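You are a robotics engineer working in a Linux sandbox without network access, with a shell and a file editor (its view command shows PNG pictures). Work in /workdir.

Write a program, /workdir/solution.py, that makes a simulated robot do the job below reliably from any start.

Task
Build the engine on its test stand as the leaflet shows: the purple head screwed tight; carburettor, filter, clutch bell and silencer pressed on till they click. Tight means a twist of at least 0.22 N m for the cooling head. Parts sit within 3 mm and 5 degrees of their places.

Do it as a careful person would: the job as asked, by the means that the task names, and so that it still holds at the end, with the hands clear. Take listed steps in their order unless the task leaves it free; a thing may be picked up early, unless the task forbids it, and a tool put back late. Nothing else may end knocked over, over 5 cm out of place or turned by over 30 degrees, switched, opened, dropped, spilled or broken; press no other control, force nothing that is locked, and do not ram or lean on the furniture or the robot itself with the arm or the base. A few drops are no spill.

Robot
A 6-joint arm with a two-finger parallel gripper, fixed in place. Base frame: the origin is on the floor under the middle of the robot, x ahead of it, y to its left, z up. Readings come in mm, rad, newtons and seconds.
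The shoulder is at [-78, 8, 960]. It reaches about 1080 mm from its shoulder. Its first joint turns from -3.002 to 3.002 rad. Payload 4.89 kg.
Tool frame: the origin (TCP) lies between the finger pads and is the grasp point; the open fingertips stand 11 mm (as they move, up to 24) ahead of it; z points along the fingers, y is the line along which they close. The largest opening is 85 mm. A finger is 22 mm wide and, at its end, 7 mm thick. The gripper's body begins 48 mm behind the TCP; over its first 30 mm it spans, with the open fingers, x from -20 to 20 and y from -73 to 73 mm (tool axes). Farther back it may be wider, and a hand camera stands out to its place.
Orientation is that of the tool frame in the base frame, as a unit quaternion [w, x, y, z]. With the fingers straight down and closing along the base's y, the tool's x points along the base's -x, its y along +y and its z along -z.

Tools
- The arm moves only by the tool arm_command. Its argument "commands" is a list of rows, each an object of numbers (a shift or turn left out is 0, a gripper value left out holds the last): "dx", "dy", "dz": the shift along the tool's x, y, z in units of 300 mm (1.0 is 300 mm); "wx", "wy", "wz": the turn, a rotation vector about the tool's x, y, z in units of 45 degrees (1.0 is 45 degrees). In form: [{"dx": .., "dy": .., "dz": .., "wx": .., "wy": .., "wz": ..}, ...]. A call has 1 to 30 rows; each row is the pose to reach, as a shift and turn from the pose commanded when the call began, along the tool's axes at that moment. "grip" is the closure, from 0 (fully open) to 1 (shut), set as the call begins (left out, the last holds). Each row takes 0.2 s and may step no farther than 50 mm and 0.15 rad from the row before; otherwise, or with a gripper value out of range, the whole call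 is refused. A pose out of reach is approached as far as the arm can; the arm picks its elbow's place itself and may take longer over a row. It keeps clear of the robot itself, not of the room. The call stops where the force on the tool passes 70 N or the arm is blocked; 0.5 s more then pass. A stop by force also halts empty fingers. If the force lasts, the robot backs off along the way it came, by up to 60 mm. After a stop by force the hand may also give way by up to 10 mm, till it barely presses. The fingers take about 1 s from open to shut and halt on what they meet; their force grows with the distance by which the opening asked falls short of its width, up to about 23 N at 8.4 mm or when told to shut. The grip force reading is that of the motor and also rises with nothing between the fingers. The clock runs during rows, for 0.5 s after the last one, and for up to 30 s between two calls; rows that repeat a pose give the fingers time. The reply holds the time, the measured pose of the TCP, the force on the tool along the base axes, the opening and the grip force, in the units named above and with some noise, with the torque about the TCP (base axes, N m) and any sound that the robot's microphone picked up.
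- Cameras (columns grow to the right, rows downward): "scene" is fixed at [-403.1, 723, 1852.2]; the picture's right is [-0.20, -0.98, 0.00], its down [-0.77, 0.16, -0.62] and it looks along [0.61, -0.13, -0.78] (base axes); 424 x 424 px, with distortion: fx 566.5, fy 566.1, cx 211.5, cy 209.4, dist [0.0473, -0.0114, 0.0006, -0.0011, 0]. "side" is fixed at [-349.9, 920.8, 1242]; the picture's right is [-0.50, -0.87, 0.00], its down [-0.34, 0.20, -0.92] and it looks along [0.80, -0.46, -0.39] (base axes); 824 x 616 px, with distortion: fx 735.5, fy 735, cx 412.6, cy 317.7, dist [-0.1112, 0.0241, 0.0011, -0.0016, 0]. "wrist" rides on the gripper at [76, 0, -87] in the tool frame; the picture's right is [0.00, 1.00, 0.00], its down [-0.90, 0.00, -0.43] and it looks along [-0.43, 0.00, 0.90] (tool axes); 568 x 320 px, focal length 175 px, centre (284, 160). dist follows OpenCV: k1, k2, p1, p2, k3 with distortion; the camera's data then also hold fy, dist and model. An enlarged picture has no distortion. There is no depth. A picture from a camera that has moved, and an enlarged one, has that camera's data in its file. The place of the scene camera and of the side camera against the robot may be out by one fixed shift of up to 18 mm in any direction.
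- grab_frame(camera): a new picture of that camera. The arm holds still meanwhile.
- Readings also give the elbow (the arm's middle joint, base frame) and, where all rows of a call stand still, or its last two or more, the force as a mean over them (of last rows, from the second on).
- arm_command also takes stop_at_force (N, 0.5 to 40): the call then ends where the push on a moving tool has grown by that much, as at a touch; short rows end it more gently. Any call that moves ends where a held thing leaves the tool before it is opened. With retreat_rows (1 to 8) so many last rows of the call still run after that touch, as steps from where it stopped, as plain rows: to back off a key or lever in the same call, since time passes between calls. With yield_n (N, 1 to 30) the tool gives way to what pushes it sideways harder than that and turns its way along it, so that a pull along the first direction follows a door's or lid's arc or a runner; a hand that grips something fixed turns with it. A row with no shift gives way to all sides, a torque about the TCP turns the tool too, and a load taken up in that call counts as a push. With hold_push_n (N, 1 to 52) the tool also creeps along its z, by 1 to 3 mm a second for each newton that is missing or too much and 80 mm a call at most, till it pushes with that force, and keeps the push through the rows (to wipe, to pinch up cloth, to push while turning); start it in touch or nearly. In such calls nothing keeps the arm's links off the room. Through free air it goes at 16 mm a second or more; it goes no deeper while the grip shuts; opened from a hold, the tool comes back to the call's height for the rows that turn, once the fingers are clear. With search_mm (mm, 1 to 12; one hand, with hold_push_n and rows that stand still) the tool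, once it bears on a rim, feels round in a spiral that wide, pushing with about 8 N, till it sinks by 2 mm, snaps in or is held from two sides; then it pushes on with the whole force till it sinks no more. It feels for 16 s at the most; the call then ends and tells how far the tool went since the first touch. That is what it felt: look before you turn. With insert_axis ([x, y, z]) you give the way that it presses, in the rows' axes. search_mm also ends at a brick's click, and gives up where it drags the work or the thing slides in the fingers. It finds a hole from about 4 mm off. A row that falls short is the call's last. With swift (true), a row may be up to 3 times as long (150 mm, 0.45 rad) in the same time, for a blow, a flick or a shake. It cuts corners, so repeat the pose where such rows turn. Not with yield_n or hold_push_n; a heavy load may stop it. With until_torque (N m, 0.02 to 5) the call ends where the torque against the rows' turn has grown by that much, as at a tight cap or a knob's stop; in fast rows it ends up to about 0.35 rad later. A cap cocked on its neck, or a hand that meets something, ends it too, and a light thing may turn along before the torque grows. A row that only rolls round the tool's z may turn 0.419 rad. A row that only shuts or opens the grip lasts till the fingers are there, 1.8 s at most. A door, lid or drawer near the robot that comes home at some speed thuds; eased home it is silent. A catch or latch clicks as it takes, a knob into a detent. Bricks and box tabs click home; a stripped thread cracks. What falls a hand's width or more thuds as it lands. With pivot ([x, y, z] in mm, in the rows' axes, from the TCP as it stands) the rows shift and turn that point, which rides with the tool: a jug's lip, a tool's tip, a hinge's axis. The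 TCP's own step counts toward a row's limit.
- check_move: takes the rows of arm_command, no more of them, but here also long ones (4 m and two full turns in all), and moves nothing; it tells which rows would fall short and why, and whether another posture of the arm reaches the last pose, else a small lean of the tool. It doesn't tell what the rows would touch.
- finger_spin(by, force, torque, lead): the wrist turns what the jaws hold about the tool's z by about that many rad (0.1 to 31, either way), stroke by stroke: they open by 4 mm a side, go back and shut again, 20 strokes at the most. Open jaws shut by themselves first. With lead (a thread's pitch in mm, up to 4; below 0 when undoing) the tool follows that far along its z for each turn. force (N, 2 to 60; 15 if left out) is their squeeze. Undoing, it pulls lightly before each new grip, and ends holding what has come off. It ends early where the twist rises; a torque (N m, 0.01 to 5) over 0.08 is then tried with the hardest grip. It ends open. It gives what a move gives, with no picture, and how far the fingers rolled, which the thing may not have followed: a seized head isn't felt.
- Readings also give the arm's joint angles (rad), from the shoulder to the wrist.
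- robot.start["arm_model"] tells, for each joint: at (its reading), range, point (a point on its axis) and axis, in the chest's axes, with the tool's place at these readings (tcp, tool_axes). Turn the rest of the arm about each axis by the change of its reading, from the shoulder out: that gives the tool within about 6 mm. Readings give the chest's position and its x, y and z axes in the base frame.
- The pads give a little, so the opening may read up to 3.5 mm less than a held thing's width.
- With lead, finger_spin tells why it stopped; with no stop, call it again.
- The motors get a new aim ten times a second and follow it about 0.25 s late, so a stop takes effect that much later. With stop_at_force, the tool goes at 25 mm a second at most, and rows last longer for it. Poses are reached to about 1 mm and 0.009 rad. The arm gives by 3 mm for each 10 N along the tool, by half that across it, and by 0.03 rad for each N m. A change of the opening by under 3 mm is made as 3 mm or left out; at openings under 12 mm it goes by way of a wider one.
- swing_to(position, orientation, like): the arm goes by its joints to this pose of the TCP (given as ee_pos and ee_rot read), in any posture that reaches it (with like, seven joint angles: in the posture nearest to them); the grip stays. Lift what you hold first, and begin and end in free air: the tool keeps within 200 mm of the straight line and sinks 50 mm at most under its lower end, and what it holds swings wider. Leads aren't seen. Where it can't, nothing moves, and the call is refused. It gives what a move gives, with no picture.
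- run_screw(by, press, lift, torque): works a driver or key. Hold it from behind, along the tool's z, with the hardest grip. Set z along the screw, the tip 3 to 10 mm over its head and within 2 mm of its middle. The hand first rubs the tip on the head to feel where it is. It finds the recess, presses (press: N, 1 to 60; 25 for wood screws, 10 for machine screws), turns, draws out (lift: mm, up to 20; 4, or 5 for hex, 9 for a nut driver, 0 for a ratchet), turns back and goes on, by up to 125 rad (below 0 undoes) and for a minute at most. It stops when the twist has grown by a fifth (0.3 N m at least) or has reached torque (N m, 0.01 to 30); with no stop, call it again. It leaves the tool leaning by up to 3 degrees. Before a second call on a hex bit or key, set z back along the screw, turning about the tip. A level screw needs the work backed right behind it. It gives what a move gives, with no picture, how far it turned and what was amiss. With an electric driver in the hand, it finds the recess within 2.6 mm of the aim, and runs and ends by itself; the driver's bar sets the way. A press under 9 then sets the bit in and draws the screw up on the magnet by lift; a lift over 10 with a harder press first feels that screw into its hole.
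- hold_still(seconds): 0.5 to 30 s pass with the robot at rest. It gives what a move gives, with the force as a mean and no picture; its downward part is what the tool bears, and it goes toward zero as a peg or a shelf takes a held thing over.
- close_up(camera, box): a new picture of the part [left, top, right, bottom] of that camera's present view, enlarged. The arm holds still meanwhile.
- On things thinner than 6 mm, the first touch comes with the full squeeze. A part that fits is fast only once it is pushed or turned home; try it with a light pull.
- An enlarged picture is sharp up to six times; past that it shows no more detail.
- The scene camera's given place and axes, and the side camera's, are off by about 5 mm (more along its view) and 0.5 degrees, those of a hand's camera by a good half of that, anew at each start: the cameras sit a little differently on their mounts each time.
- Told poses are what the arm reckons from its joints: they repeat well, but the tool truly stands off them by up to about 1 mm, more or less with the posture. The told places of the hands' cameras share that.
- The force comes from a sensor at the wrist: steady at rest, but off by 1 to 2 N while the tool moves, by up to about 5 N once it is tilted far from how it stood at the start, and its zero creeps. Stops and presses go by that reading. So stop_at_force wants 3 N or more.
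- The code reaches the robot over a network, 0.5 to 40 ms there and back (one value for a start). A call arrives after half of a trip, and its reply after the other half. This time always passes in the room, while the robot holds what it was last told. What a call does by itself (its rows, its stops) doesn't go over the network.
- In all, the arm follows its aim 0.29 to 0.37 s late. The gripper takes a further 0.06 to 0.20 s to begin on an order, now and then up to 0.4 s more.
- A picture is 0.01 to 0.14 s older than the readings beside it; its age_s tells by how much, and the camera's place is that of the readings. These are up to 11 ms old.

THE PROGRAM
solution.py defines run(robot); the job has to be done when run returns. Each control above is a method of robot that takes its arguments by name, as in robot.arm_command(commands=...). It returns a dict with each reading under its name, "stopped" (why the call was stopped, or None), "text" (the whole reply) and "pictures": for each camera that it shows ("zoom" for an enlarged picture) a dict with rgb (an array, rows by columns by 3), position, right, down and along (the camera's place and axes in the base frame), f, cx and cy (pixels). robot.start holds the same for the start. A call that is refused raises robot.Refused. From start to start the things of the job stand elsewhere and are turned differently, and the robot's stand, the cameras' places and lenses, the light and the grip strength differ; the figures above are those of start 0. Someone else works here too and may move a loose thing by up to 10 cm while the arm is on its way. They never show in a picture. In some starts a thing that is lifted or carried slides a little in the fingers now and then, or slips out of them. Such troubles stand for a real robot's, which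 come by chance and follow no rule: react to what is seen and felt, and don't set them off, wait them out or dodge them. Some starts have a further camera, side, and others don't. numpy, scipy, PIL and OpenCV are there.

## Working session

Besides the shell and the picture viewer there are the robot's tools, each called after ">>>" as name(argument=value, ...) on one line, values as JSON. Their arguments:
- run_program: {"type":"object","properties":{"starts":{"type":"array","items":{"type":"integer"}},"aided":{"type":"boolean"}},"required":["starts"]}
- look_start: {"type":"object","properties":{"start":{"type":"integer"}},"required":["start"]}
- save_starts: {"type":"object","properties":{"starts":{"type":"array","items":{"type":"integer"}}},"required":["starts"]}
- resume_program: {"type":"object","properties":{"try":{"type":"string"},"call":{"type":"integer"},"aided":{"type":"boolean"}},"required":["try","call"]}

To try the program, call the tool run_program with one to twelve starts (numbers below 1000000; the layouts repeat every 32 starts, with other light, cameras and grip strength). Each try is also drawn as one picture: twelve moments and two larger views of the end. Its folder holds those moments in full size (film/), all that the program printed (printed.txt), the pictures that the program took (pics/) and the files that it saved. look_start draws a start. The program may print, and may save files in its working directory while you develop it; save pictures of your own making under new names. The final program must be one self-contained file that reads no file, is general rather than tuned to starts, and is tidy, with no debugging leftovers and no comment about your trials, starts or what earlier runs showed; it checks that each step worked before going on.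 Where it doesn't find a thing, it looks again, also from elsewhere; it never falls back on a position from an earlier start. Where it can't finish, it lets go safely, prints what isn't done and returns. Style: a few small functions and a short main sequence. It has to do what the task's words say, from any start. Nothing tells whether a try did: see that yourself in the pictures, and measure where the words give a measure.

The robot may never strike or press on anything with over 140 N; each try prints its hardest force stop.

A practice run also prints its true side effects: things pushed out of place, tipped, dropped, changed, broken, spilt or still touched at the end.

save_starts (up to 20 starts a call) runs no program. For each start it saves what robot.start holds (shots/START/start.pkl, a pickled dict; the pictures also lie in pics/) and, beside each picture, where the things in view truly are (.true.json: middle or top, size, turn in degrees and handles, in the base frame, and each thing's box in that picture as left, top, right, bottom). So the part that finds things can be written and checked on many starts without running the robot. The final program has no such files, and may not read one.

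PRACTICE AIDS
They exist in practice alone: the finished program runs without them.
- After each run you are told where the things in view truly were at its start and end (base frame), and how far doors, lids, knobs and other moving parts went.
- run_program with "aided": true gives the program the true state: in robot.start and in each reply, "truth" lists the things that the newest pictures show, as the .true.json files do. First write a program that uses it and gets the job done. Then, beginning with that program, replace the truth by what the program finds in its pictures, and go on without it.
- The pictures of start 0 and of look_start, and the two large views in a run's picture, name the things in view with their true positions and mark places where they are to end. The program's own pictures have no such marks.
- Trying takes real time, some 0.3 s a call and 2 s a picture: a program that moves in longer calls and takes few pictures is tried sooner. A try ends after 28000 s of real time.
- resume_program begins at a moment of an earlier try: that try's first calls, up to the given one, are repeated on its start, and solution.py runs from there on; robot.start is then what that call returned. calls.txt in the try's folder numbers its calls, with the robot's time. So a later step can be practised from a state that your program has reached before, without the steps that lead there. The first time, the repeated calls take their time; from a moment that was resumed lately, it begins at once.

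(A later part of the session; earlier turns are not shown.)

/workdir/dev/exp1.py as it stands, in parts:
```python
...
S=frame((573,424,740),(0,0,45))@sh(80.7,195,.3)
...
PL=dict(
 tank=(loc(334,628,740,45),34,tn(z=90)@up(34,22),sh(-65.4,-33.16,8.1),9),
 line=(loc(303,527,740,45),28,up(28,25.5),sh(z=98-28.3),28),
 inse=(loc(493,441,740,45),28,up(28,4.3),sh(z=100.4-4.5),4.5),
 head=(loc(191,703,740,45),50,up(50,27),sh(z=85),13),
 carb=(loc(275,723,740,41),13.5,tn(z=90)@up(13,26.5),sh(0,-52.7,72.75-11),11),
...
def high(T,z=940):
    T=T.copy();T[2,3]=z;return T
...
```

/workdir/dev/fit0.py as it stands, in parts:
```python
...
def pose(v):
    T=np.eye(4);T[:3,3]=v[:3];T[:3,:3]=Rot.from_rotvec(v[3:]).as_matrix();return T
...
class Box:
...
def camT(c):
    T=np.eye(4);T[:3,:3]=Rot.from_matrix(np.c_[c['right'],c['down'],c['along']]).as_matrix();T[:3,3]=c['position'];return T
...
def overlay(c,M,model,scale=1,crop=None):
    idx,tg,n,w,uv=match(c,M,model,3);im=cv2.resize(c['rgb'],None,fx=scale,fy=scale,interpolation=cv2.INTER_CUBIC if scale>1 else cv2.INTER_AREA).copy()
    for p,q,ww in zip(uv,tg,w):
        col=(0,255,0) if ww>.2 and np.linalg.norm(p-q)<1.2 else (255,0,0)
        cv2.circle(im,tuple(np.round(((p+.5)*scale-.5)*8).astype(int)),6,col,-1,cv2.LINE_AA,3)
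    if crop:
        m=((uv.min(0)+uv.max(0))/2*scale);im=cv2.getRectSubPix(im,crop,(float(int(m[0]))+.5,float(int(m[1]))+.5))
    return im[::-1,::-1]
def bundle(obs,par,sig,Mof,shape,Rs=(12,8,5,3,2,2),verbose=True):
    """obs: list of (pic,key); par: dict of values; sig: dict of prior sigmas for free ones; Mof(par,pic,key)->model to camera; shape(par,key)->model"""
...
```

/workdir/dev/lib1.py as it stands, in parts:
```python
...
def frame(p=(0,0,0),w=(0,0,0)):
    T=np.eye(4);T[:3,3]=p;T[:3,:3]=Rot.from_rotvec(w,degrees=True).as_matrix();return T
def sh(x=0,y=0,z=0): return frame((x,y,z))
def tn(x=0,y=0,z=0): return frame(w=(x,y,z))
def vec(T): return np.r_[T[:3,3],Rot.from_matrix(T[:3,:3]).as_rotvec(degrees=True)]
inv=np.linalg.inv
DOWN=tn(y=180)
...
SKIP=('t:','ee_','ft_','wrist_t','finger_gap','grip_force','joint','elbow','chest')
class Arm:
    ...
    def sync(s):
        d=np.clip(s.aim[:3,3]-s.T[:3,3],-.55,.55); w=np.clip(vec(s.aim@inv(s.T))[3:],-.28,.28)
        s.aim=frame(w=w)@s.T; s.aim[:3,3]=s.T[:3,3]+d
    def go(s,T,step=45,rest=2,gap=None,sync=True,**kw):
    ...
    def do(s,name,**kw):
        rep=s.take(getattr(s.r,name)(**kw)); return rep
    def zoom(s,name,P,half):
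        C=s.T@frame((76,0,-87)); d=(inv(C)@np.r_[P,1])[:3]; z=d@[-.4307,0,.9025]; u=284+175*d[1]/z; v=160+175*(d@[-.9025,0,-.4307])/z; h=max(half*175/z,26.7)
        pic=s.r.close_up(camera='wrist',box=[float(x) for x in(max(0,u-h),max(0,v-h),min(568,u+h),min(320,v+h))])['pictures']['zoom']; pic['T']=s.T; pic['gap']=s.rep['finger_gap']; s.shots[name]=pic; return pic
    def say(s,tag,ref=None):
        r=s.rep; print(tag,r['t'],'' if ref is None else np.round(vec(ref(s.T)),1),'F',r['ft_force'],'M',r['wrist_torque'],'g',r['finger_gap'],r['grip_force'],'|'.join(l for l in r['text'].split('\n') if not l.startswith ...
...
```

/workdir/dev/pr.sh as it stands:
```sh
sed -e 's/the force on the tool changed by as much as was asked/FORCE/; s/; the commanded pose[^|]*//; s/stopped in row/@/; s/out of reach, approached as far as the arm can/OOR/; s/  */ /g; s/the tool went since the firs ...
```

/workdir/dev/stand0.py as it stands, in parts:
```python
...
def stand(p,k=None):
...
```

View /workdir/v/m.png

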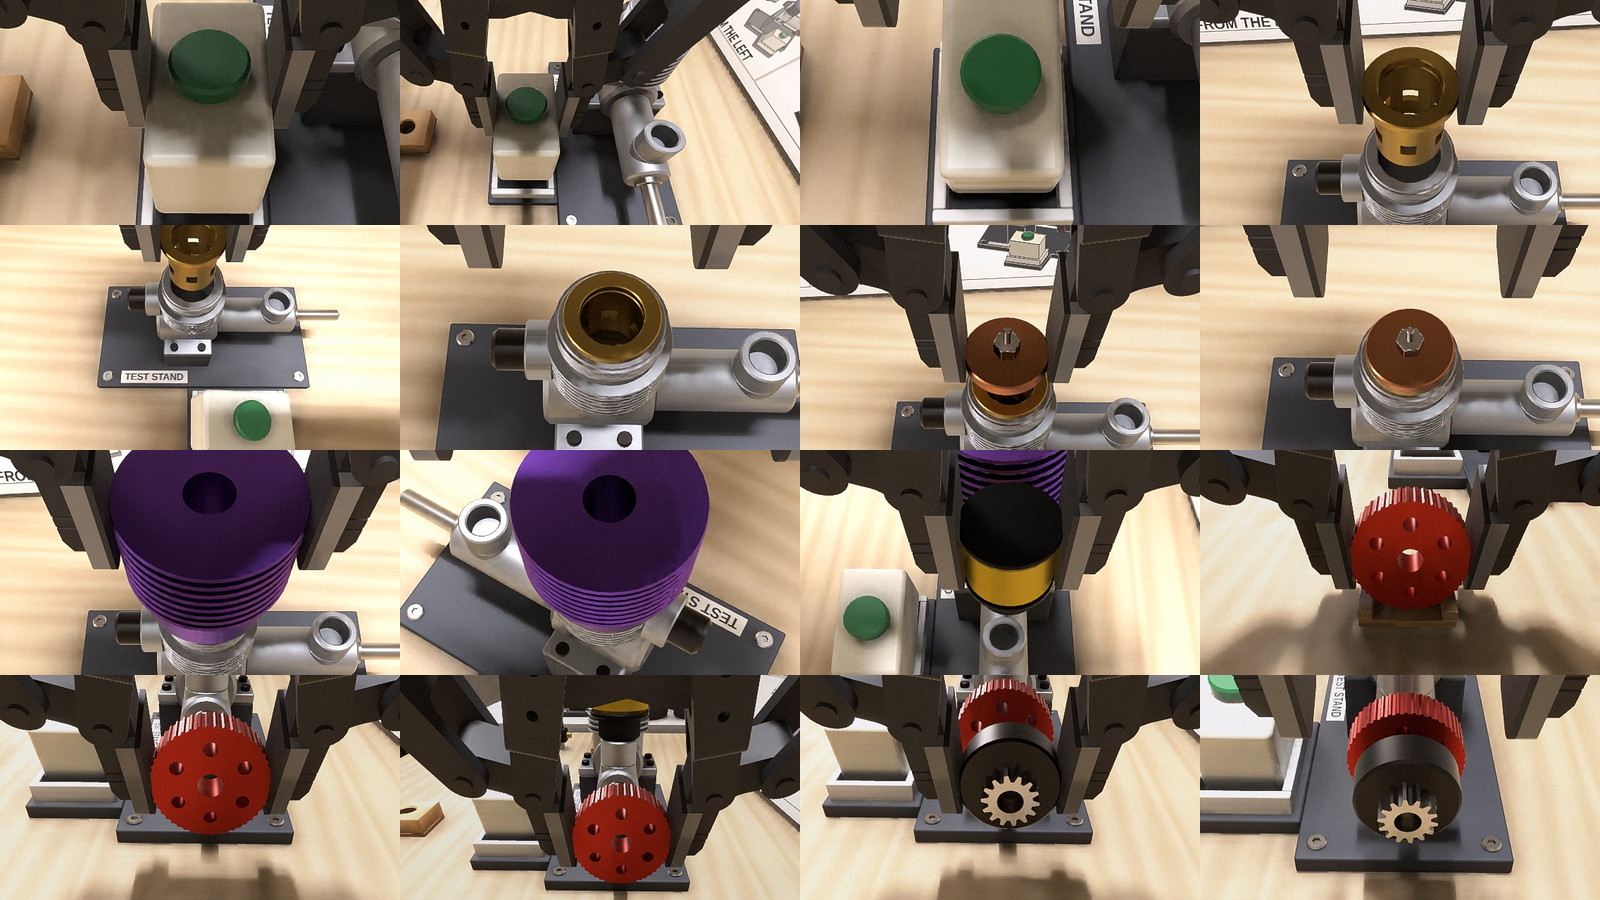

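>>> run_program(starts=[0], aided=true)

```text
start 0: the program ran to its end; ended at 67 s after 52 calls; force stops 0; side effects: none; picture: runs/007_start0/film.png
truly, at the start (base frame, mm): cylinder liner middle [303.0, 527.0, 755.0], turned 163.0 degrees; glow plug insert middle [493.0, 441.0, 751.0], turned 141.0 degrees; flywheel middle [573.0, 424.0, 763.0], turned 135.0 degrees; fuel tank middle [334.0, 628.0, 762.0], turned -45.0 degrees; cooling head middle [191.0, 703.0, 764.0], turned 30.0 degrees; carburettor middle [275.0, 723.0, 758.0], turned 131.0 degrees; air filter middle [190.0, 585.0, 758.0], turned -27.0 degrees; silencer middle [313.0, 769.0, 757.0], turned -45.0 degrees; clutch bell middle [644.0, 487.0, 760.0], turned 135.0 degrees; rod eye middle [-28.0, 856.0, 765.0], turned -45.0 degrees; spring retainer middle [25.0, 894.0, 754.0], turned -45.0 degrees
truly, at the end (base frame, mm): cylinder liner middle [303.0, 527.0, 755.0], turned 163.0 degrees; glow plug insert middle [493.0, 441.0, 751.0], turned 141.0 degrees; flywheel middle [573.0, 424.0, 763.0], turned 135.0 degrees; fuel tank middle [334.0, 628.0, 762.0], turned -45.0 degrees; cooling head middle [191.0, 703.0, 764.0], turned 30.0 degrees; carburettor middle [275.0, 723.0, 758.0], turned 131.0 degrees; air filter middle [190.0, 585.0, 758.0], turned -27.0 degrees; silencer middle [313.0, 769.0, 757.0], turned -45.0 degrees; clutch bell middle [644.0, 487.0, 760.0], turned 135.0 degrees; engine leaflet middle [623.0, 818.0, 873.0], turned -41.0 degrees
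0 480.0 559.9 949.2 [-0.04 -0.11  0.08] ; 1 480.0 559.9 949.2 [-0.04 -0.11  0.08] ; 2 480.2 560.8 949.4 [-0.04 -0.11  0.08] ; 3 480.2 560.8 949.4 [-0.04 -0.11  0.08] ; 4 480.2 560.8 949.4 [-0.04 -0.11  0.08] ; 5 480.3 560.7 948.3 [-0.04 -0.11  0.08] ; 6 480.3 560.7 948.3 [-0.04 -0.11  0.08] ; 7 480.3 560.7 948.3 [-0.04 -0.11  0.08] ; 8 481.4 561.4 948.3 [-0.04 -0.11  0.08] ; 9 481.4 561.4 948.3 [-0.04 -0.11  0.08] ; 10 481.3 561.4 947.2 [-0.04 -0.11  0.08] ; 11 481.3 561.4 947.2 [-0.04 -0.11  0.08] ; 
12 481.3 561.4 947.2 [-0.04 -0.11  0.08] ; 10 481.3 561.4 947.2 [-0.04 -0.11  0.08] ; 8 481.3 561.4 947.2 [-0.04 -0.11  0.08] ; 6 480.2 560.8 948.4 [-0.04 -0.11  0.08] ; 4 480.2 560.8 948.4 [-0.04 -0.11  0.08] ; 2 479.1 560.8 948.2 [-0.04 -0.11  0.08] ; 0 479.0 560.1 949.4 [-0.04 -0.11  0.08] ; 
0 479.0 560.1 949.4 [-0.04 -0.11  0.08] ; 1 479.0 560.1 949.4 [-0.04 -0.11  0.08] ; 2 479.0 560.1 949.4 [-0.04 -0.11  0.08] ; 3 479.0 560.1 949.4 [ 0.53 -0.22  0.08] ; 4 479.0 560.1 949.4 [ 0.53 -0.22  0.08] ; 5 479.0 560.1 949.4 [ 0.53 -0.22  0.08] ; 6 479.0 560.1 949.4 [ 0.53 -0.22  0.08] ; 7 479.0 560.1 949.4 [ 0.53 -0.22  0.08] ; 8 478.7 560.6 949.1 [ 0.76 -0.56  0.08] ; 9 478.8 560.6 949.2 [ 0.76 -0.56  0.08] ; 10 478.8 560.6 949.1 [ 0.76 -0.56  0.08] ; 11 478.8 560.6 949.1 [ 0.76 -0.56  0.08] ; 
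0 479.0 560.0 949.4 [-0.04 -0.11  0.08] ; 1 479.0 560.1 949.4 [-0.04 -0.11  0.08] ; 2 479.0 560.1 949.4 [-0.04 -0.11 -0.39] ; 3 479.0 560.1 949.4 [-0.04 -0.11 -0.39] ; 4 479.0 560.1 949.4 [-0.04 -0.11 -0.39] ; 5 479.0 560.1 949.4 [-0.04 -0.11 -0.39] ; 6 479.0 560.1 949.4 [-0.04 -0.11 -0.9 ] ; 7 479.0 560.1 949.4 [-0.04 -0.11 -0.9 ] ; 
0 479.0 560.1 949.4 [-0.04 -0.11  0.08] ; 1 498.5 570.5 954.2 [-0.04 -0.11  0.08] ; 2 519.2 580.1 959.7 [-0.04 -0.11  0.08] ; 3 539.2 590.9 964.8 [-0.04 -0.11  0.08] ; 4 559.3 600.5 969.8 [-0.04 -0.11  0.08] ; 5 579.7 610.5 975.4 [-0.04 -0.11  0.08] ; 
0 478.8 559.6 948.7 [-0.04 -0.11  0.08] ; 1 478.9 559.6 948.7 [-0.04 -0.11  0.08] ; 2 478.9 559.6 948.7 [-0.04 -0.11  0.08] ; 3 479.2 560.9 948.8 [-0.04 -0.11  0.08] ; 4 479.1 560.5 947.6 [-0.04 -0.11  0.08] ; 5 479.1 560.5 947.6 [-0.04 -0.11  0.08] ;
```

```bash
cd /workdir && cat > dev/exp2.py <<'E'
def psi(T): 
    a=np.degrees(np.arctan2(-T[0,1],T[1,1])-np.arctan2(T[1,3],T[0,3])); return (a+180)%360-180
def travel(A,T,**kw):
    A.go(high(A.aim),rest=0); d=psi(T)-psi(A.aim)
    if abs(d)>120: M=tn(z=d/2)@A.aim; M[:3,3]=(A.aim[:3,3]+high(T)[:3,3])/2; A.go(M,rest=0)
    A.go(high(T),rest=0,**kw)
def nudge(A,goal,G,n=7):
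    """goal: part pose"""
    A.go(goal@G); log=[]
    for i in range(n):
        e=vec(inv(goal)@A.T@inv(G)); log.append(np.round(e[:2],2).tolist())
        if np.hypot(*e[:2])<.2: break
        w=goal[:3,:2]@e[:2]
        if np.abs(w).max()>.6 and i<3: A.go(sh(*-w*(np.abs(w)>.6))@A.aim,sync=False)
        else:
            L=goal[:3,3]-A.T[:3,3]; M=frame(w=np.degrees(np.cross(w,L)/(L@L)))@A.aim; M[:3,3]=A.aim[:3,3]
            if np.linalg.norm(vec(inv(goal)@M@inv(G))[3:5])>1: break
            A.go(M,sync=False)
    print(' nudge',log)
def main(A,robot,names=PL):
    for n in names:
        P,w,G,seat,depth=PL[n]; seat=S@seat
        travel(A,P@G,gap=w+24); A.go(sh(z=50)@P@G); A.zoom(n+'_pre',(P@sh(z=15))[:3,3],35)
        A.go(P@G,step=10); A.do('arm_command',commands=[{}]*3,grip=1); A.say(n+' shut',lambda T:inv(P)@T@inv(G))
        H=inv(A.T)@P; H[1,3]=0; G=inv(H)
        A.zoom(n+'_shut',(P@sh(z=15))[:3,3],35)['P']=A.T@inv(G)
        pre=seat@sh(z=depth+12)@G; travel(A,pre); A.zoom(n+'_hi',(A.T@inv(G)@sh(z=15))[:3,3],35)['P']=A.T@inv(G)
        A.go(pre); ref=lambda T:inv(seat)@T@inv(G)
        A.zoom(n+'_hand',(A.T@inv(G)@sh(z=15 if n!='sile' else 50))[:3,3],40)['P']=A.T@inv(G); A.zoom(n+'_stand',(S@sh(-10,-10,30))[:3,3],80)
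        ax=[float(x) for x in -(inv(G))[:3,2]]
        if n=='tank':
            C=sh(-17,-28,0); tilt=lambda x,z,a:seat@C@sh(x,x,z)@tn(a,-a,0)@inv(C)@G
            A.go(tilt(2.5,13,4)); A.go(tilt(2.5,4,4),step=1,stop_at_force=3); A.say(' corner',ref); z=(ref(A.T)@C)[2,3]
            A.go(tilt(-.8,z+.3,4),step=1); A.say(' slid',ref)
            A.go(tilt(-.8,z-1,0),step=.3); A.say(' level',ref)
            A.go(tilt(0,-2,0),step=1,stop_at_force=6); A.say(' down',ref)
        else:
            nudge(A,seat@sh(z=depth+4),G); A.say(' pre',ref)
            A.go(sh(*-seat[:3,2]*(depth+7))@A.aim,step=2,stop_at_force=5); A.say(' touch',ref)
            if ref(A.T)[2,3]>depth-1:
                A.do('arm_command',commands=[{}]*3,hold_push_n=8,search_mm=2,insert_axis=ax); A.say(' search',ref); A.sync()
        if n in('carb','filt','bell','sile'):
            for f in (10,18,26,34):
                A.do('arm_command',commands=[{}]*8,hold_push_n=f,insert_axis=ax); A.say(f' push{f}',ref)
            A.do('arm_command',commands=[{}]*8,hold_push_n=1,insert_axis=ax); A.say(f' ease',ref); A.sync()
        if n=='head':
            for i in range(3):
                r=A.do('finger_spin',by=25,force=30,torque=.35,lead=1.0); A.say(' spin',ref); A.sync()
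                if len([l for l in r['text'].split('\n') if not l.startswith(SKIP)])>3: print({k:v for k,v in r.items() if k not in('truth','text','pictures')});break
        A.do('arm_command',commands=[{}]*3,grip=1-(w+14)/85); A.sync()
        A.go(A.aim@sh(z=-50)); A.zoom(n+'_done',(seat@sh(z=15))[:3,3],45)
E
cat dev/lib1.py dev/exp1.py dev/exp2.py > solution.py; echo '
_r=run
def run(robot):
    _r(robot); print("\n"*3000)' >> solution.py
```

```text
(no output)
```

>>> run_program(starts=[0], aided=true)

```text
start 0: the program ran to its end; ended at 418 s after 209 calls; force stops 0; side effects: none; picture: runs/008_start0/film.png
truly, at the start (base frame, mm): cylinder liner middle [303.0, 527.0, 755.0], turned 163.0 degrees; glow plug insert middle [493.0, 441.0, 751.0], turned 141.0 degrees; flywheel middle [573.0, 424.0, 763.0], turned 135.0 degrees; fuel tank middle [334.0, 628.0, 762.0], turned -45.0 degrees; cooling head middle [191.0, 703.0, 764.0], turned 30.0 degrees; carburettor middle [275.0, 723.0, 758.0], turned 131.0 degrees; air filter middle [190.0, 585.0, 758.0], turned -27.0 degrees; silencer middle [313.0, 769.0, 757.0], turned -45.0 degrees; clutch bell middle [644.0, 487.0, 760.0], turned 135.0 degrees; rod eye middle [-28.0, 856.0, 765.0], turned -45.0 degrees; spring retainer middle [25.0, 894.0, 754.0], turned -45.0 degrees
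truly, at the end (base frame, mm): cylinder liner middle [491.0, 619.0, 827.0], turned 165.0 degrees; glow plug insert middle [491.0, 619.0, 848.0], turned 141.0 degrees; flywheel middle [546.0, 564.0, 790.0], turned -135.0 degrees; fuel tank middle [467.0, 546.0, 774.0], turned -45.0 degrees; cooling head middle [491.0, 619.0, 857.0], turned 7.0 degrees; carburettor middle [530.0, 581.0, 822.0], turned 135.0 degrees; air filter middle [530.0, 581.0, 848.0], turned 62.0 degrees; silencer middle [435.0, 675.0, 816.0], turned 48.0 degrees; clutch bell middle [563.0, 547.0, 790.0], turned -135.0 degrees; engine leaflet middle [623.0, 818.0, 873.0], turned -41.0 degrees; wide model wheel middle [226.0, 948.0, 776.0], turned -45.0 degrees; wide model wheel middle [301.0, 1022.0, 776.0], turned -20.0 degrees
truly, parts that move: top desk cabinet drawer slides from 0 (shut) to 315 (open) mm: 0 at the start, 0 to 0 on the way, 0 at the end
```

```bash
cd /workdir && dev/pr.sh runs/008_start0/printed.txt | grep -v -e '^$' -e '^ pre' -e shut | sed 's/M \[[^]]*\]//; s/ F \[[^]]*\]//' | cut -c1-900
```

```text
 corner 19.5 [ 2.3 2.5 10.6 3.8 -3.9 0. ]  g 34.0 23.0 @ 9: FORCE
 slid 21.5 [-0.8 -0.4 11.7 3.9 -3.8 0. ]  g 34.0 22.6 mF: [-0.26, -0.25, -0.35]
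 level 26.9 [-0.6 -0.1 9.6 -0. -0.3 0. ]  g 34.0 22.2 mF: [-1.54, -1.67, 6.62]
 down 28.5 [-0.6 -0. 9.6 0. -0.4 0. ]  g 34.0 23.2 @ 6: FORCE
 nudge [[-0.3, -0.36], [0.05, -0.18]]
 touch 49.1 [-0.4 -0.3 28.6 0.2 -0.4 -0. ]  g 28.8 23.0 @ 4: FORCE
 search 67.7 [-0.6 -0.8 4.1 -0.3 -1. -0.9]  g 28.4 22.9 mF: [-0.57, -0.52, 6.63]|went: [-0.4, -0.8, 0.0]
 nudge [[-0.07, 0.41], [-0.14, -0.02]]
 touch 89.2 [-0.1 -0.2 1.8 -1.1 -0.2 0. ]  g 28.8 23.1 @ 6: FORCE
 nudge [[0.12, 0.04]]
 touch 108.4 [-0.7 -0.5 11.7 -0. 0. 0. ]  g 52.0 22.9 @ 5: FORCE
 spin 175.0 [ -0.4 0.1 8.5 -0.8 0.2 -150.1]  g 65.6 0.0 mF: [-0.28, -0.54, 0.4]|fingers rolled: 18.326|strokes: 7
 spin 222.6 [-1.2 -0.4 8.4 0.7 0.4 22.4]  g 66.0 0.1 mF: [-0.58, -0.18, 0.85]|fingers rolled: 7.226|strokes: 5|stopped: the twist at the wrist rose to the torque asked for
{'stopped': 'the twist at the wrist rose to the torque asked for', 't': 222.6, 'ee_pos': [492.2, 618.4, 881.9], 'ee_rot': [-0.005, -0.556, 0.831, 0.001], 'ft_force': [-0.4, -0.2, 0.8], 'mF': [-0.58, -0.18, 0.85], 'wrist_torque': [0.04, -0.04, -0.02], 'finger_gap': 66.0, 'grip_force': 0.1, 'joint angles': [0.78, 0.73, 0.0, 1.241, 1.96, 1.566, -0.398], 'elbow': [256.0, 204.0, 1277.0], 'chest position': [0.1, 0.2, 959.9], 'chest axes': [[1.0, 0.0, 0.0], [0.0, 1.0, 0.0], [0.0, 0.0, 1.0]], 'fingers rolled': 7.226, 'strokes': 5}
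 nudge [[0.23, 0.55], [0.21, 0.17], [0.21, 0.17]]
 touch 243.9 [ 0.5 0.3 11.9 -0.5 0. 0. ]  g 13.6 23.2 @ 4: FORCE
 search 248.2 [-0.7 -1. 3.2 -1. 0.2 0. ]  g 13.6 22.6 mF: [-0.25, -0.43, 6.98]|went: [-0.1, -1.1, -8.8]|@ 3: it sank and bears again, or is held from two sides
 push10 250.4 [-0.5 -0.9 2.8 -0.8 0.1 0.2]  g 13.6 23.3 mF: [-1.26, -1.22, 8.59]
 push18 252.6 [-0.6 -1.9 1.3 -1.1 0. 0. ]  g 13.6 22.3 mF: [-2.11, -4.76, 16.31]|heard: snap
 push26 254.8 [-0.7 -1.8 1.2 -1. 0.1 0. ]  g 13.6 22.9 mF: [-3.91, -7.28, 25.17]
 push34 257.0 [-0.6 -1.8 1.2 -0.9 0.1 0. ]  g 13.6 22.4 mF: [-6.39, -7.65, 33.03]
 ease 259.2 [-0.7 -1.7 1.2 -0.8 0.1 0. ]  g 13.6 22.6 mF: [0.71, -3.84, 5.26]
 nudge [[0.03, -0.26], [0.12, -0.04]]
 touch 281.3 [ 0. -0.4 12. 0.3 -0.1 0.3]  g 29.2 23.0 @ 5: FORCE
 search 285.2 [-0.5 -1.5 3.9 -0.2 -0.6 0.2]  g 29.2 22.4 mF: [-0.67, -0.29, 6.39]|went: [0.2, -1.2, -8.1]|@ 3: it sank and bears again, or is held from two sides
 push10 287.4 [-0.3 -1.6 3.6 -0.2 -0.6 0.2]  g 29.2 22.6 mF: [-1.23, -0.03, 8.91]
 push18 289.6 [-0.3 -1.9 2.6 -0.2 -0.3 0. ]  g 29.2 23.2 mF: [-2.85, -3.45, 16.44]|heard: snap
 push26 291.8 [ 0. -2.2 2.1 -0.3 -0.7 0.2]  g 29.2 22.5 mF: [-4.02, -4.69, 24.65]
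 push34 294.0 [-0.1 -2.3 -1.5 -0.4 -0.5 0.3]  g 29.2 22.2 mF: [-5.28, -5.07, 31.12]
 ease 296.2 [-0.3 -2.3 -1.5 -0.3 -0.4 0.3]  g 29.6 23.0 mF: [-1.06, -1.68, 4.97]
 nudge [[0.06, 0.21], [-0.01, 0.06]]
 touch 318.4 [-0.3 -0.7 0.6 -0.7 -0. -0.1]  g 39.2 22.5 @ 18: FORCE
 nudge [[-0.29, -0.3], [0.7, 0.62], [0.84, -0.88], [0.7, -0.08]]
 touch 340.0 [-0.3 0.1 17.6 0.5 -0.4 0.7]  g 33.6 22.4 @ 4: FORCE
 search 342.8 [-0.4 0.4 8.6 -0.4 -0.4 1. ]  g 33.6 23.0 mF: [0.98, -5.07, -0.69]|went: [-7.1, 6.4, 0.1]|@ 3: it sank and bears again, or is held from two sides
 push10 345.0 [-0.4 0.4 8.6 -0.7 -0.4 1. ]  g 33.6 22.3 mF: [4.87, -7.46, -1.27]
 push18 347.2 [-0.4 0.4 8.4 -1.1 -0.5 1. ]  g 33.6 23.0 mF: [10.49, -13.24, -1.96]
 push26 349.4 [-0.5 0.3 8.2 -1.3 -0.6 0.8]  g 33.6 22.7 mF: [15.97, -19.38, -2.66]
 push34 351.6 [-0.2 0.4 7.9 -1.6 -0.7 0.8]  g 33.6 22.5 mF: [21.4, -25.18, -3.44]
 ease 353.8 [-0.2 0.2 8.7 -0.4 -0.4 1. ]  g 33.6 23.0 mF: [3.24, -5.08, -0.96]
 nudge [[-0.21, -0.01], [-0.21, -0.01], [-0.21, -0.01], [0.2, -0.21], [0.2, -0.11], [-0.22, 0.17], [-0.18, 0.02]]
 touch 385.6 [ 0.3 0.3 10.2 0.1 -0.5 0.2]  g 27.2 22.7 @ 5: FORCE
 search 403.4 [-0. 0.5 2.3 0.1 -0.6 1.2]  g 27.2 22.9 mF: [-6.32, 5.36, 0.64]|went: [0.7, 0.7, -0.2]
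 push10 405.6 [-0.1 0.4 2.2 -0.1 -0.4 0.6]  g 27.2 22.9 mF: [-10.33, 3.52, 0.82]
 push18 407.9 [ 0.1 0.2 1.2 -0.4 -0.3 0.5]  g 27.2 22.7 mF: [-15.7, 7.53, 0.9]|heard: snap
 push26 410.1 [ 0.4 0. -2.2 -0.6 -0.3 0.3]  g 27.2 22.9 mF: [-20.45, 12.65, 0.75]
 push34 412.3 [ 0.3 -0.3 -8.1 -1. -0.1 0.3]  g 27.2 22.9 mF: [-24.5, 16.51, 0.7]
 ease 414.5 [ 0.4 0.3 -8.1 0. -0.4 0.4]  g 27.2 22.7 mF: [-10.15, -2.23, 1.42]
```

```bash
cd /workdir && cat > dev/aim.py <<'E'
import pickle,json,glob,os,numpy as np
out=[];st=[]
for s in range(32):
    d=pickle.load(open(f'shots/{s}/start.pkl','rb'))
    T={}
    for f in glob.glob(f'shots/{s}/pics/*.true.json'):
        for t in json.load(open(f))['things']: T[t['name']]=t
    a=np.radians(T['flywheel']['yaw']-90); R=np.array([[np.cos(a),-np.sin(a)],[np.sin(a),np.cos(a)]]); o=np.array(T['flywheel']['centre'][:2])
    loc=lambda p: tuple(int(round(v)) for v in R.T@(np.array(p[:2])-o)-[80,195])
    c=d['pictures']['scene'];P=c['position']+c['along']*(740-c['position'][2])/c['along'][2]
    out.append(loc(P));st.append(loc(d['ee_pos']))
print(np.min(out,0),np.max(out,0),np.median(out,0),np.min(st,0),np.max(st,0))
E
python3 dev/aim.py
cat > dev/fing0.py <<'E'
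import sys;sys.path.insert(0,'dev')
from fit0 import *
from stand0 import vec
S=pickle.load(open('runs/005_start0/shots.pkl','rb'));cal=vec(pickle.load(open('dev/stand.pkl','rb')),'c')
def tip(g): return np.interp(g,[0,17,34,51,68,85],[24.2,24.3,23.2,21,16.8,11])
def fing(p,k):
    g=S[k]['gap']/2+p['dg'];t=tip(S[k]['gap'])+p['t'+k]
    return [Box((-p['w'],g,t-p['L']),(p['w'],g+p['th'],t)),Box((-p['w'],-g-p['th'],t-p['L']),(p['w'],-g,t))]
ks=['f0','f0.2','f0.4','f0.6']
par=dict(dg=0,w=11,L=37.5,th=6.5,**{'t'+k:0 for k in ks});sig={}
for i in range(6): par[f'c{i}']=cal[i];sig[f'c{i}']=[1,1,1,.001,.001,.001][i]
def Mof(p,c,k):
    T=np.eye(4);T[:3,3],T[:3,:3]=c['ee'];return np.linalg.inv(camT(c)@pose(vec(p,'c')))@T
obs=[(S[k],k) for k in ks]
for k in ks:
    T=np.eye(4);T[:3,3],T[:3,:3]=S[k]['ee'];print((np.linalg.inv(T)@camT(S[k]))[:3,2:].T.round(4).tolist())
par=bundle(obs,par,sig,Mof,fing,(6,4,3,2));print(vec(par,'c').round(4),cal.round(4))
sig.update(dg=.3,w=.5,L=1,th=1,**{'t'+k:.5 for k in ks[1:]})
par=bundle(obs,par,sig,Mof,fing,(4,3,2,1.5,1.5));print({k:round(float(v),4) for k,v in par.items()})
cv2.imwrite('v/m.png',np.vstack([overlay(c,Mof(par,c,k),fing(par,k),2,(1100,400)) for c,k in obs[::2]])[...,::-1])
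E
python3 dev/fing0.py
```

```text
[-166 -336] [ 60 111] [ -70.  -118.5] [-531 -379] [-218  403]
[[-0.4313, -0.0011, 0.9022], [76.1736, 0.4573, -86.4591]]
[[-0.4306, 0.0017, 0.9025], [76.5045, -0.1928, -86.4412]]
[[-0.4322, 0.0024, 0.9018], [76.4111, 0.0126, -86.6006]]
[[-0.4325, -0.0008, 0.9016], [76.735, 0.3683, -86.5003]]
n 966 inl 0.45 med 0.44
[ 2.2448e+00 -5.8430e-01 -1.0895e+00  3.6000e-03  1.5000e-03 -4.9000e-03] [ 2.5789e+00  6.1340e-01  6.0520e-01  3.5000e-03  1.7000e-03 -4.8000e-03]
n 968 inl 0.46 med 0.29
{'dg': 0.0555, 'w': 10.9601, 'L': 37.4714, 'th': 6.6461, 'tf0': 0.0, 'tf0.2': 0.0096, 'tf0.4': 0.0489, 'tf0.6': -0.0387, 'c0': 2.2574, 'c1': -0.7159, 'c2': -1.5426, 'c3': 0.0036, 'c4': 0.0013, 'c5': -0.0048}
```

View /workdir/v/m.png

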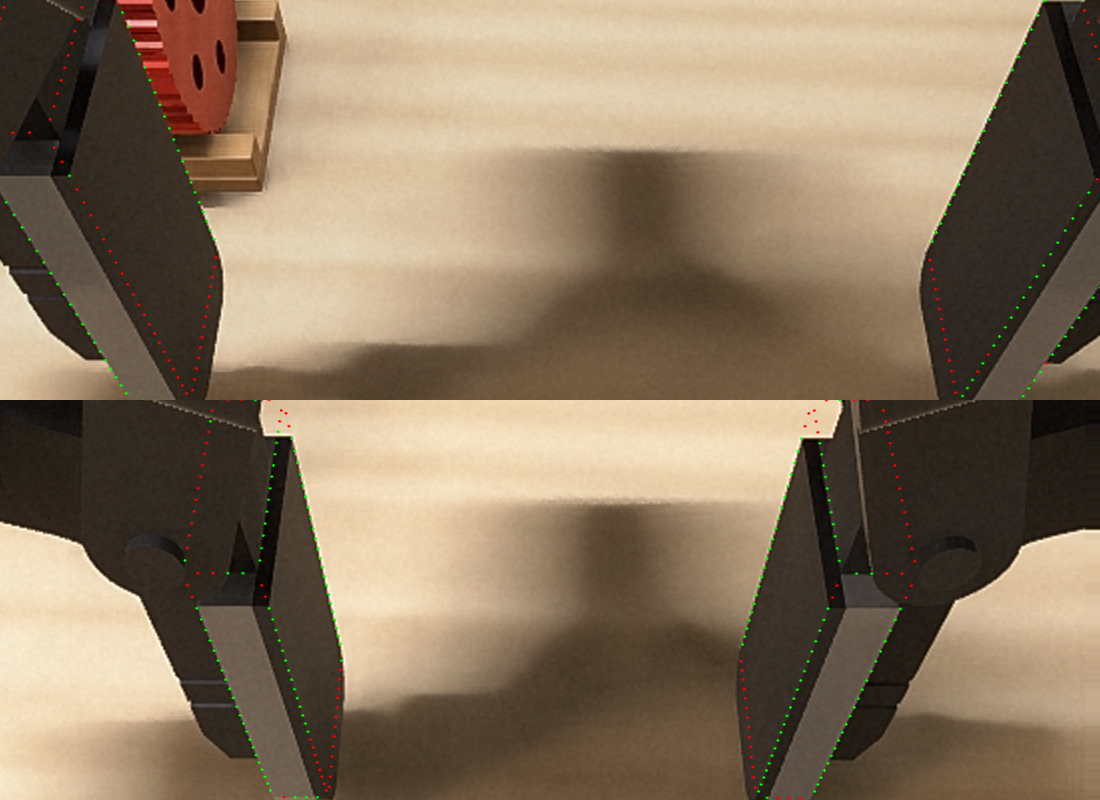

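```bash
cd /workdir && cat > dev/exp3.py <<'E'
def main(A,robot):
    T={t['name'].split()[-1][:4]:t for t in robot.start['truth']}
    a=T['flyw']['yaw']-90; B=frame((*T['flyw']['centre'][:2],740),(0,0,a)); S=B@sh(80,195,0)
    A.shots['truth']=T;A.shots['S']=S
    def box(name,b):
        r=robot.close_up(camera='wrist',box=[float(x) for x in b]);pic=r['pictures']['zoom'];pic['T']=A.T;pic['gap']=A.rep['finger_gap'];A.shots[name]=pic;pic['truth']=r.get('truth')
    A.go(S@sh(-40,0,330)@DOWN,rest=4)
    box('full',[0,0,568,320])
    for i in range(2):
        for j in range(2): box(f'ov{i}{j}',[110+i*155,j*88,303+i*155,109+j*88])
    box('f85',[195,150,373,250])
    if A.T[2,3]<0: return
    for i,(yaw,pitch,p) in enumerate([(0,0,(30,-10,170)),(-90,0,(-20,-40,190)),(-60,35,(-20,10,190)),(0,35,(-40,-10,170)),(0,0,(-20,110,230)),(60,35,(-20,-40,190)),(90,0,(-20,30,190)),(150,0,(-60,10,190))]):
        A.go(S@sh(*p)@tn(z=yaw)@tn(y=-pitch)@DOWN,rest=4); A.zoom(f'e{i}',(S@sh(-15,-10,35))[:3,3],85)
    A.go(S@sh(-60,10,190)@DOWN,gap=34,rest=4); box('f34',[220,170,348,242])
    for n in PL:
        c=T[n]['centre'];yaw={'flyw':90,'bell':90,'sile':-90}.get(n,0);lean=25 if n in('flyw','bell') else 0
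        G=frame((c[0],c[1],T[n]['foot_top_z'][1]+70),(0,0,a+yaw))@tn(y=-lean)@DOWN
        travel(A,G,gap=70);A.go(G,rest=4);A.zoom(n,c,55)
E
cat > dev/quiet.py <<'E'

_r=run
def run(robot):
    try: _r(robot)
    finally: print("\n"*3000)
E
cat dev/lib1.py dev/exp1.py dev/exp2.py dev/exp3.py dev/quiet.py > solution.py
```

```text
(no output)
```

>>> run_program(starts=[0,1,4,5,18,25], aided=true)

```text
start 0: the program ran to its end; ended at 82 s after 63 calls; force stops 0; side effects: none; picture: runs/009_start0/film.png
truly, at the start (base frame, mm): cylinder liner middle [303.0, 527.0, 755.0], turned 163.0 degrees; glow plug insert middle [493.0, 441.0, 751.0], turned 141.0 degrees; flywheel middle [573.0, 424.0, 763.0], turned 135.0 degrees; fuel tank middle [334.0, 628.0, 762.0], turned -45.0 degrees; cooling head middle [191.0, 703.0, 764.0], turned 30.0 degrees; carburettor middle [275.0, 723.0, 758.0], turned 131.0 degrees; air filter middle [190.0, 585.0, 758.0], turned -27.0 degrees; silencer middle [313.0, 769.0, 757.0], turned -45.0 degrees; clutch bell middle [644.0, 487.0, 760.0], turned 135.0 degrees; rod eye middle [-28.0, 856.0, 765.0], turned -45.0 degrees; spring retainer middle [25.0, 894.0, 754.0], turned -45.0 degrees
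truly, at the end (base frame, mm): cylinder liner middle [303.0, 527.0, 755.0], turned 163.0 degrees; glow plug insert middle [493.0, 441.0, 751.0], turned 141.0 degrees; flywheel middle [573.0, 424.0, 763.0], turned 135.0 degrees; fuel tank middle [247.0, 642.0, 762.0], turned -48.0 degrees; cooling head middle [191.0, 703.0, 764.0], turned 30.0 degrees; carburettor middle [275.0, 723.0, 758.0], turned 131.0 degrees; air filter middle [190.0, 585.0, 758.0], turned -27.0 degrees; silencer middle [313.0, 769.0, 757.0], turned -45.0 degrees; clutch bell middle [644.0, 487.0, 760.0], turned 135.0 degrees; wide model wheel middle [226.0, 948.0, 776.0], turned -45.0 degrees; wide model wheel middle [301.0, 1022.0, 776.0], turned -20.0 degrees; narrow model wheel middle [148.0, 1018.0, 771.0], turned 5.0 degrees; engine leaflet middle [623.0, 818.0, 873.0], turned -41.0 degrees; spring retainer middle [25.0, 894.0, 754.0], turned -45.0 degrees

start 1: the program ran to its end; ended at 85 s after 62 calls; force stops 0; side effects: none; picture: runs/009_start1/film.png
truly, at the start (base frame, mm): cylinder liner middle [508.0, 483.0, 755.0], turned 70.0 degrees; glow plug insert middle [426.0, 527.0, 751.0], turned 10.0 degrees; flywheel middle [573.0, 565.0, 763.0], turned 135.0 degrees; fuel tank middle [535.0, 833.0, 762.0], turned -17.0 degrees; cooling head middle [268.0, 786.0, 764.0], turned 15.0 degrees; carburettor middle [338.0, 615.0, 758.0], turned 8.0 degrees; air filter middle [705.0, 562.0, 758.0], turned 61.0 degrees; silencer middle [313.0, 910.0, 757.0], turned -45.0 degrees; clutch bell middle [644.0, 629.0, 760.0], turned 135.0 degrees
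truly, at the end (base frame, mm): cylinder liner middle [508.0, 483.0, 755.0], turned 70.0 degrees; glow plug insert middle [426.0, 527.0, 751.0], turned 10.0 degrees; flywheel middle [573.0, 565.0, 763.0], turned 135.0 degrees; fuel tank middle [535.0, 833.0, 762.0], turned -17.0 degrees; cooling head middle [268.0, 786.0, 764.0], turned 15.0 degrees; carburettor middle [338.0, 615.0, 758.0], turned 8.0 degrees; air filter middle [705.0, 562.0, 758.0], turned 61.0 degrees; silencer middle [313.0, 910.0, 757.0], turned -45.0 degrees; clutch bell middle [644.0, 629.0, 760.0], turned 135.0 degrees; wide model wheel middle [226.0, 1089.0, 776.0], turned -45.0 degrees; wide model wheel middle [301.0, 1163.0, 776.0], turned -20.0 degrees; engine leaflet middle [725.0, 852.0, 873.0], turned -44.0 degrees; narrow model wheel middle [148.0, 1160.0, 771.0], turned 5.0 degrees; spring retainer middle [25.0, 1036.0, 754.0], turned -45.0 degrees; narrow model wheel middle [223.0, 1234.0, 771.0], turned 30.0 degrees; rod eye middle [-28.0, 997.0, 765.0], turned -45.0 degrees

start 4: the program ran to its end; ended at 78 s after 62 calls; force stops 0; side effects: none; picture: runs/009_start4/film.png
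truly, at the start (base frame, mm): cylinder liner middle [1001.0, 66.0, 755.0], turned -148.0 degrees; glow plug insert middle [716.0, 137.0, 751.0], turned -16.0 degrees; flywheel middle [855.0, -56.0, 763.0], turned 90.0 degrees; fuel tank middle [797.0, 13.0, 762.0], turned 66.0 degrees; cooling head middle [783.0, 271.0, 764.0], turned -33.0 degrees; carburettor middle [826.0, 355.0, 758.0], turned -136.0 degrees; air filter middle [941.0, 261.0, 758.0], turned 66.0 degrees; silencer middle [915.0, 372.0, 757.0], turned -90.0 degrees; clutch bell middle [950.0, -61.0, 760.0], turned 90.0 degrees
truly, at the end (base frame, mm): cylinder liner middle [1001.0, 66.0, 755.0], turned -148.0 degrees; glow plug insert middle [716.0, 137.0, 751.0], turned -16.0 degrees; flywheel middle [855.0, -56.0, 763.0], turned 90.0 degrees; fuel tank middle [797.0, 13.0, 762.0], turned 66.0 degrees; cooling head middle [783.0, 271.0, 764.0], turned -33.0 degrees; carburettor middle [826.0, 355.0, 758.0], turned -136.0 degrees; air filter middle [941.0, 261.0, 758.0], turned 66.0 degrees; silencer middle [915.0, 372.0, 757.0], turned -90.0 degrees; clutch bell middle [950.0, -61.0, 760.0], turned 90.0 degrees; wide model wheel middle [980.0, 560.0, 776.0], turned -90.0 degrees; wide model wheel middle [1085.0, 560.0, 776.0], turned -65.0 degrees; engine leaflet middle [1164.0, 102.0, 873.0], turned -97.0 degrees; narrow model wheel middle [975.0, 665.0, 771.0], turned -40.0 degrees; spring retainer middle [800.0, 665.0, 754.0], turned -90.0 degrees; narrow model wheel middle [1080.0, 665.0, 771.0], turned -15.0 degrees; rod eye middle [735.0, 675.0, 765.0], turned -90.0 degrees

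start 5: the program ran to its end; ended at 85 s after 62 calls; force stops 0; side effects: none; picture: runs/009_start5/film.png
truly, at the start (base frame, mm): cylinder liner middle [198.0, 662.0, 755.0], turned 99.0 degrees; glow plug insert middle [346.0, 417.0, 751.0], turned 58.0 degrees; flywheel middle [573.0, 424.0, 763.0], turned 135.0 degrees; fuel tank middle [582.0, 305.0, 762.0], turned -149.0 degrees; cooling head middle [512.0, 466.0, 764.0], turned 3.0 degrees; carburettor middle [423.0, 745.0, 758.0], turned -105.0 degrees; air filter middle [293.0, 546.0, 758.0], turned 174.0 degrees; silencer middle [313.0, 769.0, 757.0], turned -45.0 degrees; clutch bell middle [644.0, 487.0, 760.0], turned 135.0 degrees
truly, at the end (base frame, mm): cylinder liner middle [198.0, 662.0, 755.0], turned 99.0 degrees; glow plug insert middle [346.0, 417.0, 751.0], turned 58.0 degrees; flywheel middle [573.0, 424.0, 763.0], turned 135.0 degrees; fuel tank middle [582.0, 305.0, 762.0], turned -149.0 degrees; cooling head middle [512.0, 466.0, 764.0], turned 3.0 degrees; carburettor middle [423.0, 745.0, 758.0], turned -105.0 degrees; air filter middle [293.0, 546.0, 758.0], turned 174.0 degrees; silencer middle [313.0, 769.0, 757.0], turned -45.0 degrees; clutch bell middle [644.0, 487.0, 760.0], turned 135.0 degrees; wide model wheel middle [226.0, 948.0, 776.0], turned -45.0 degrees; wide model wheel middle [301.0, 1022.0, 776.0], turned -20.0 degrees; narrow model wheel middle [148.0, 1018.0, 771.0], turned 5.0 degrees; engine leaflet middle [721.0, 774.0, 873.0], turned -61.0 degrees

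start 18: the program ran to its end; ended at 83 s after 62 calls; force stops 0; side effects: none; picture: runs/009_start18/film.png
truly, at the start (base frame, mm): cylinder liner middle [622.0, -111.0, 755.0], turned 117.0 degrees; glow plug insert middle [793.0, 162.0, 751.0], turned -130.0 degrees; flywheel middle [755.0, -156.0, 763.0], turned 90.0 degrees; fuel tank middle [692.0, -96.0, 762.0], turned 127.0 degrees; cooling head middle [670.0, 226.0, 764.0], turned -133.0 degrees; carburettor middle [903.0, -86.0, 758.0], turned 161.0 degrees; air filter middle [924.0, 130.0, 758.0], turned -138.0 degrees; silencer middle [815.0, 272.0, 757.0], turned -90.0 degrees; clutch bell middle [850.0, -161.0, 760.0], turned 90.0 degrees
truly, at the end (base frame, mm): cylinder liner middle [622.0, -111.0, 755.0], turned 117.0 degrees; glow plug insert middle [793.0, 162.0, 751.0], turned -130.0 degrees; flywheel middle [755.0, -156.0, 763.0], turned 90.0 degrees; fuel tank middle [692.0, -96.0, 762.0], turned 127.0 degrees; cooling head middle [670.0, 226.0, 764.0], turned -133.0 degrees; carburettor middle [903.0, -86.0, 758.0], turned 161.0 degrees; air filter middle [924.0, 130.0, 758.0], turned -138.0 degrees; silencer middle [815.0, 272.0, 757.0], turned -90.0 degrees; clutch bell middle [850.0, -161.0, 760.0], turned 90.0 degrees; wide model wheel middle [880.0, 460.0, 776.0], turned -90.0 degrees; wide model wheel middle [985.0, 460.0, 776.0], turned -65.0 degrees; engine leaflet middle [1083.0, 111.0, 873.0], turned -88.0 degrees; narrow model wheel middle [875.0, 565.0, 771.0], turned -40.0 degrees; spring retainer middle [700.0, 565.0, 754.0], turned -90.0 degrees; narrow model wheel middle [980.0, 565.0, 771.0], turned -15.0 degrees; rod eye middle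 [635.0, 575.0, 765.0], turned -90.0 degrees

start 25: the program ran to its end; ended at 82 s after 62 calls; force stops 0; side effects: none; picture: runs/009_start25/film.png
truly, at the start (base frame, mm): cylinder liner middle [391.0, 632.0, 755.0], turned 165.0 degrees; glow plug insert middle [496.0, 557.0, 751.0], turned 88.0 degrees; flywheel middle [715.0, 424.0, 763.0], turned 135.0 degrees; fuel tank middle [605.0, 440.0, 762.0], turned 13.0 degrees; cooling head middle [577.0, 770.0, 764.0], turned -61.0 degrees; carburettor middle [482.0, 619.0, 758.0], turned -2.0 degrees; air filter middle [422.0, 682.0, 758.0], turned 151.0 degrees; silencer middle [455.0, 769.0, 757.0], turned -45.0 degrees; clutch bell middle [786.0, 487.0, 760.0], turned 135.0 degrees; rod eye middle [113.0, 856.0, 765.0], turned -45.0 degrees
truly, at the end (base frame, mm): cylinder liner middle [391.0, 632.0, 755.0], turned 165.0 degrees; glow plug insert middle [496.0, 557.0, 751.0], turned 88.0 degrees; flywheel middle [715.0, 424.0, 763.0], turned 135.0 degrees; fuel tank middle [605.0, 440.0, 762.0], turned 13.0 degrees; cooling head middle [577.0, 770.0, 764.0], turned -61.0 degrees; carburettor middle [482.0, 619.0, 758.0], turned -2.0 degrees; air filter middle [422.0, 682.0, 758.0], turned 151.0 degrees; silencer middle [455.0, 769.0, 757.0], turned -45.0 degrees; clutch bell middle [786.0, 487.0, 760.0], turned 135.0 degrees; wide model wheel middle [368.0, 948.0, 776.0], turned -45.0 degrees; wide model wheel middle [442.0, 1022.0, 776.0], turned -20.0 degrees; narrow model wheel middle [290.0, 1018.0, 771.0], turned 5.0 degrees; spring retainer middle [166.0, 894.0, 754.0], turned -45.0 degrees; narrow model wheel middle [364.0, 1092.0, 771.0], turned 30.0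 degrees; engine leaflet middle [817.0, 813.0, 873.0], turned -42.0 degrees; rod eye middle [113.0, 856.0, 765.0], turned -45.0 degrees
```

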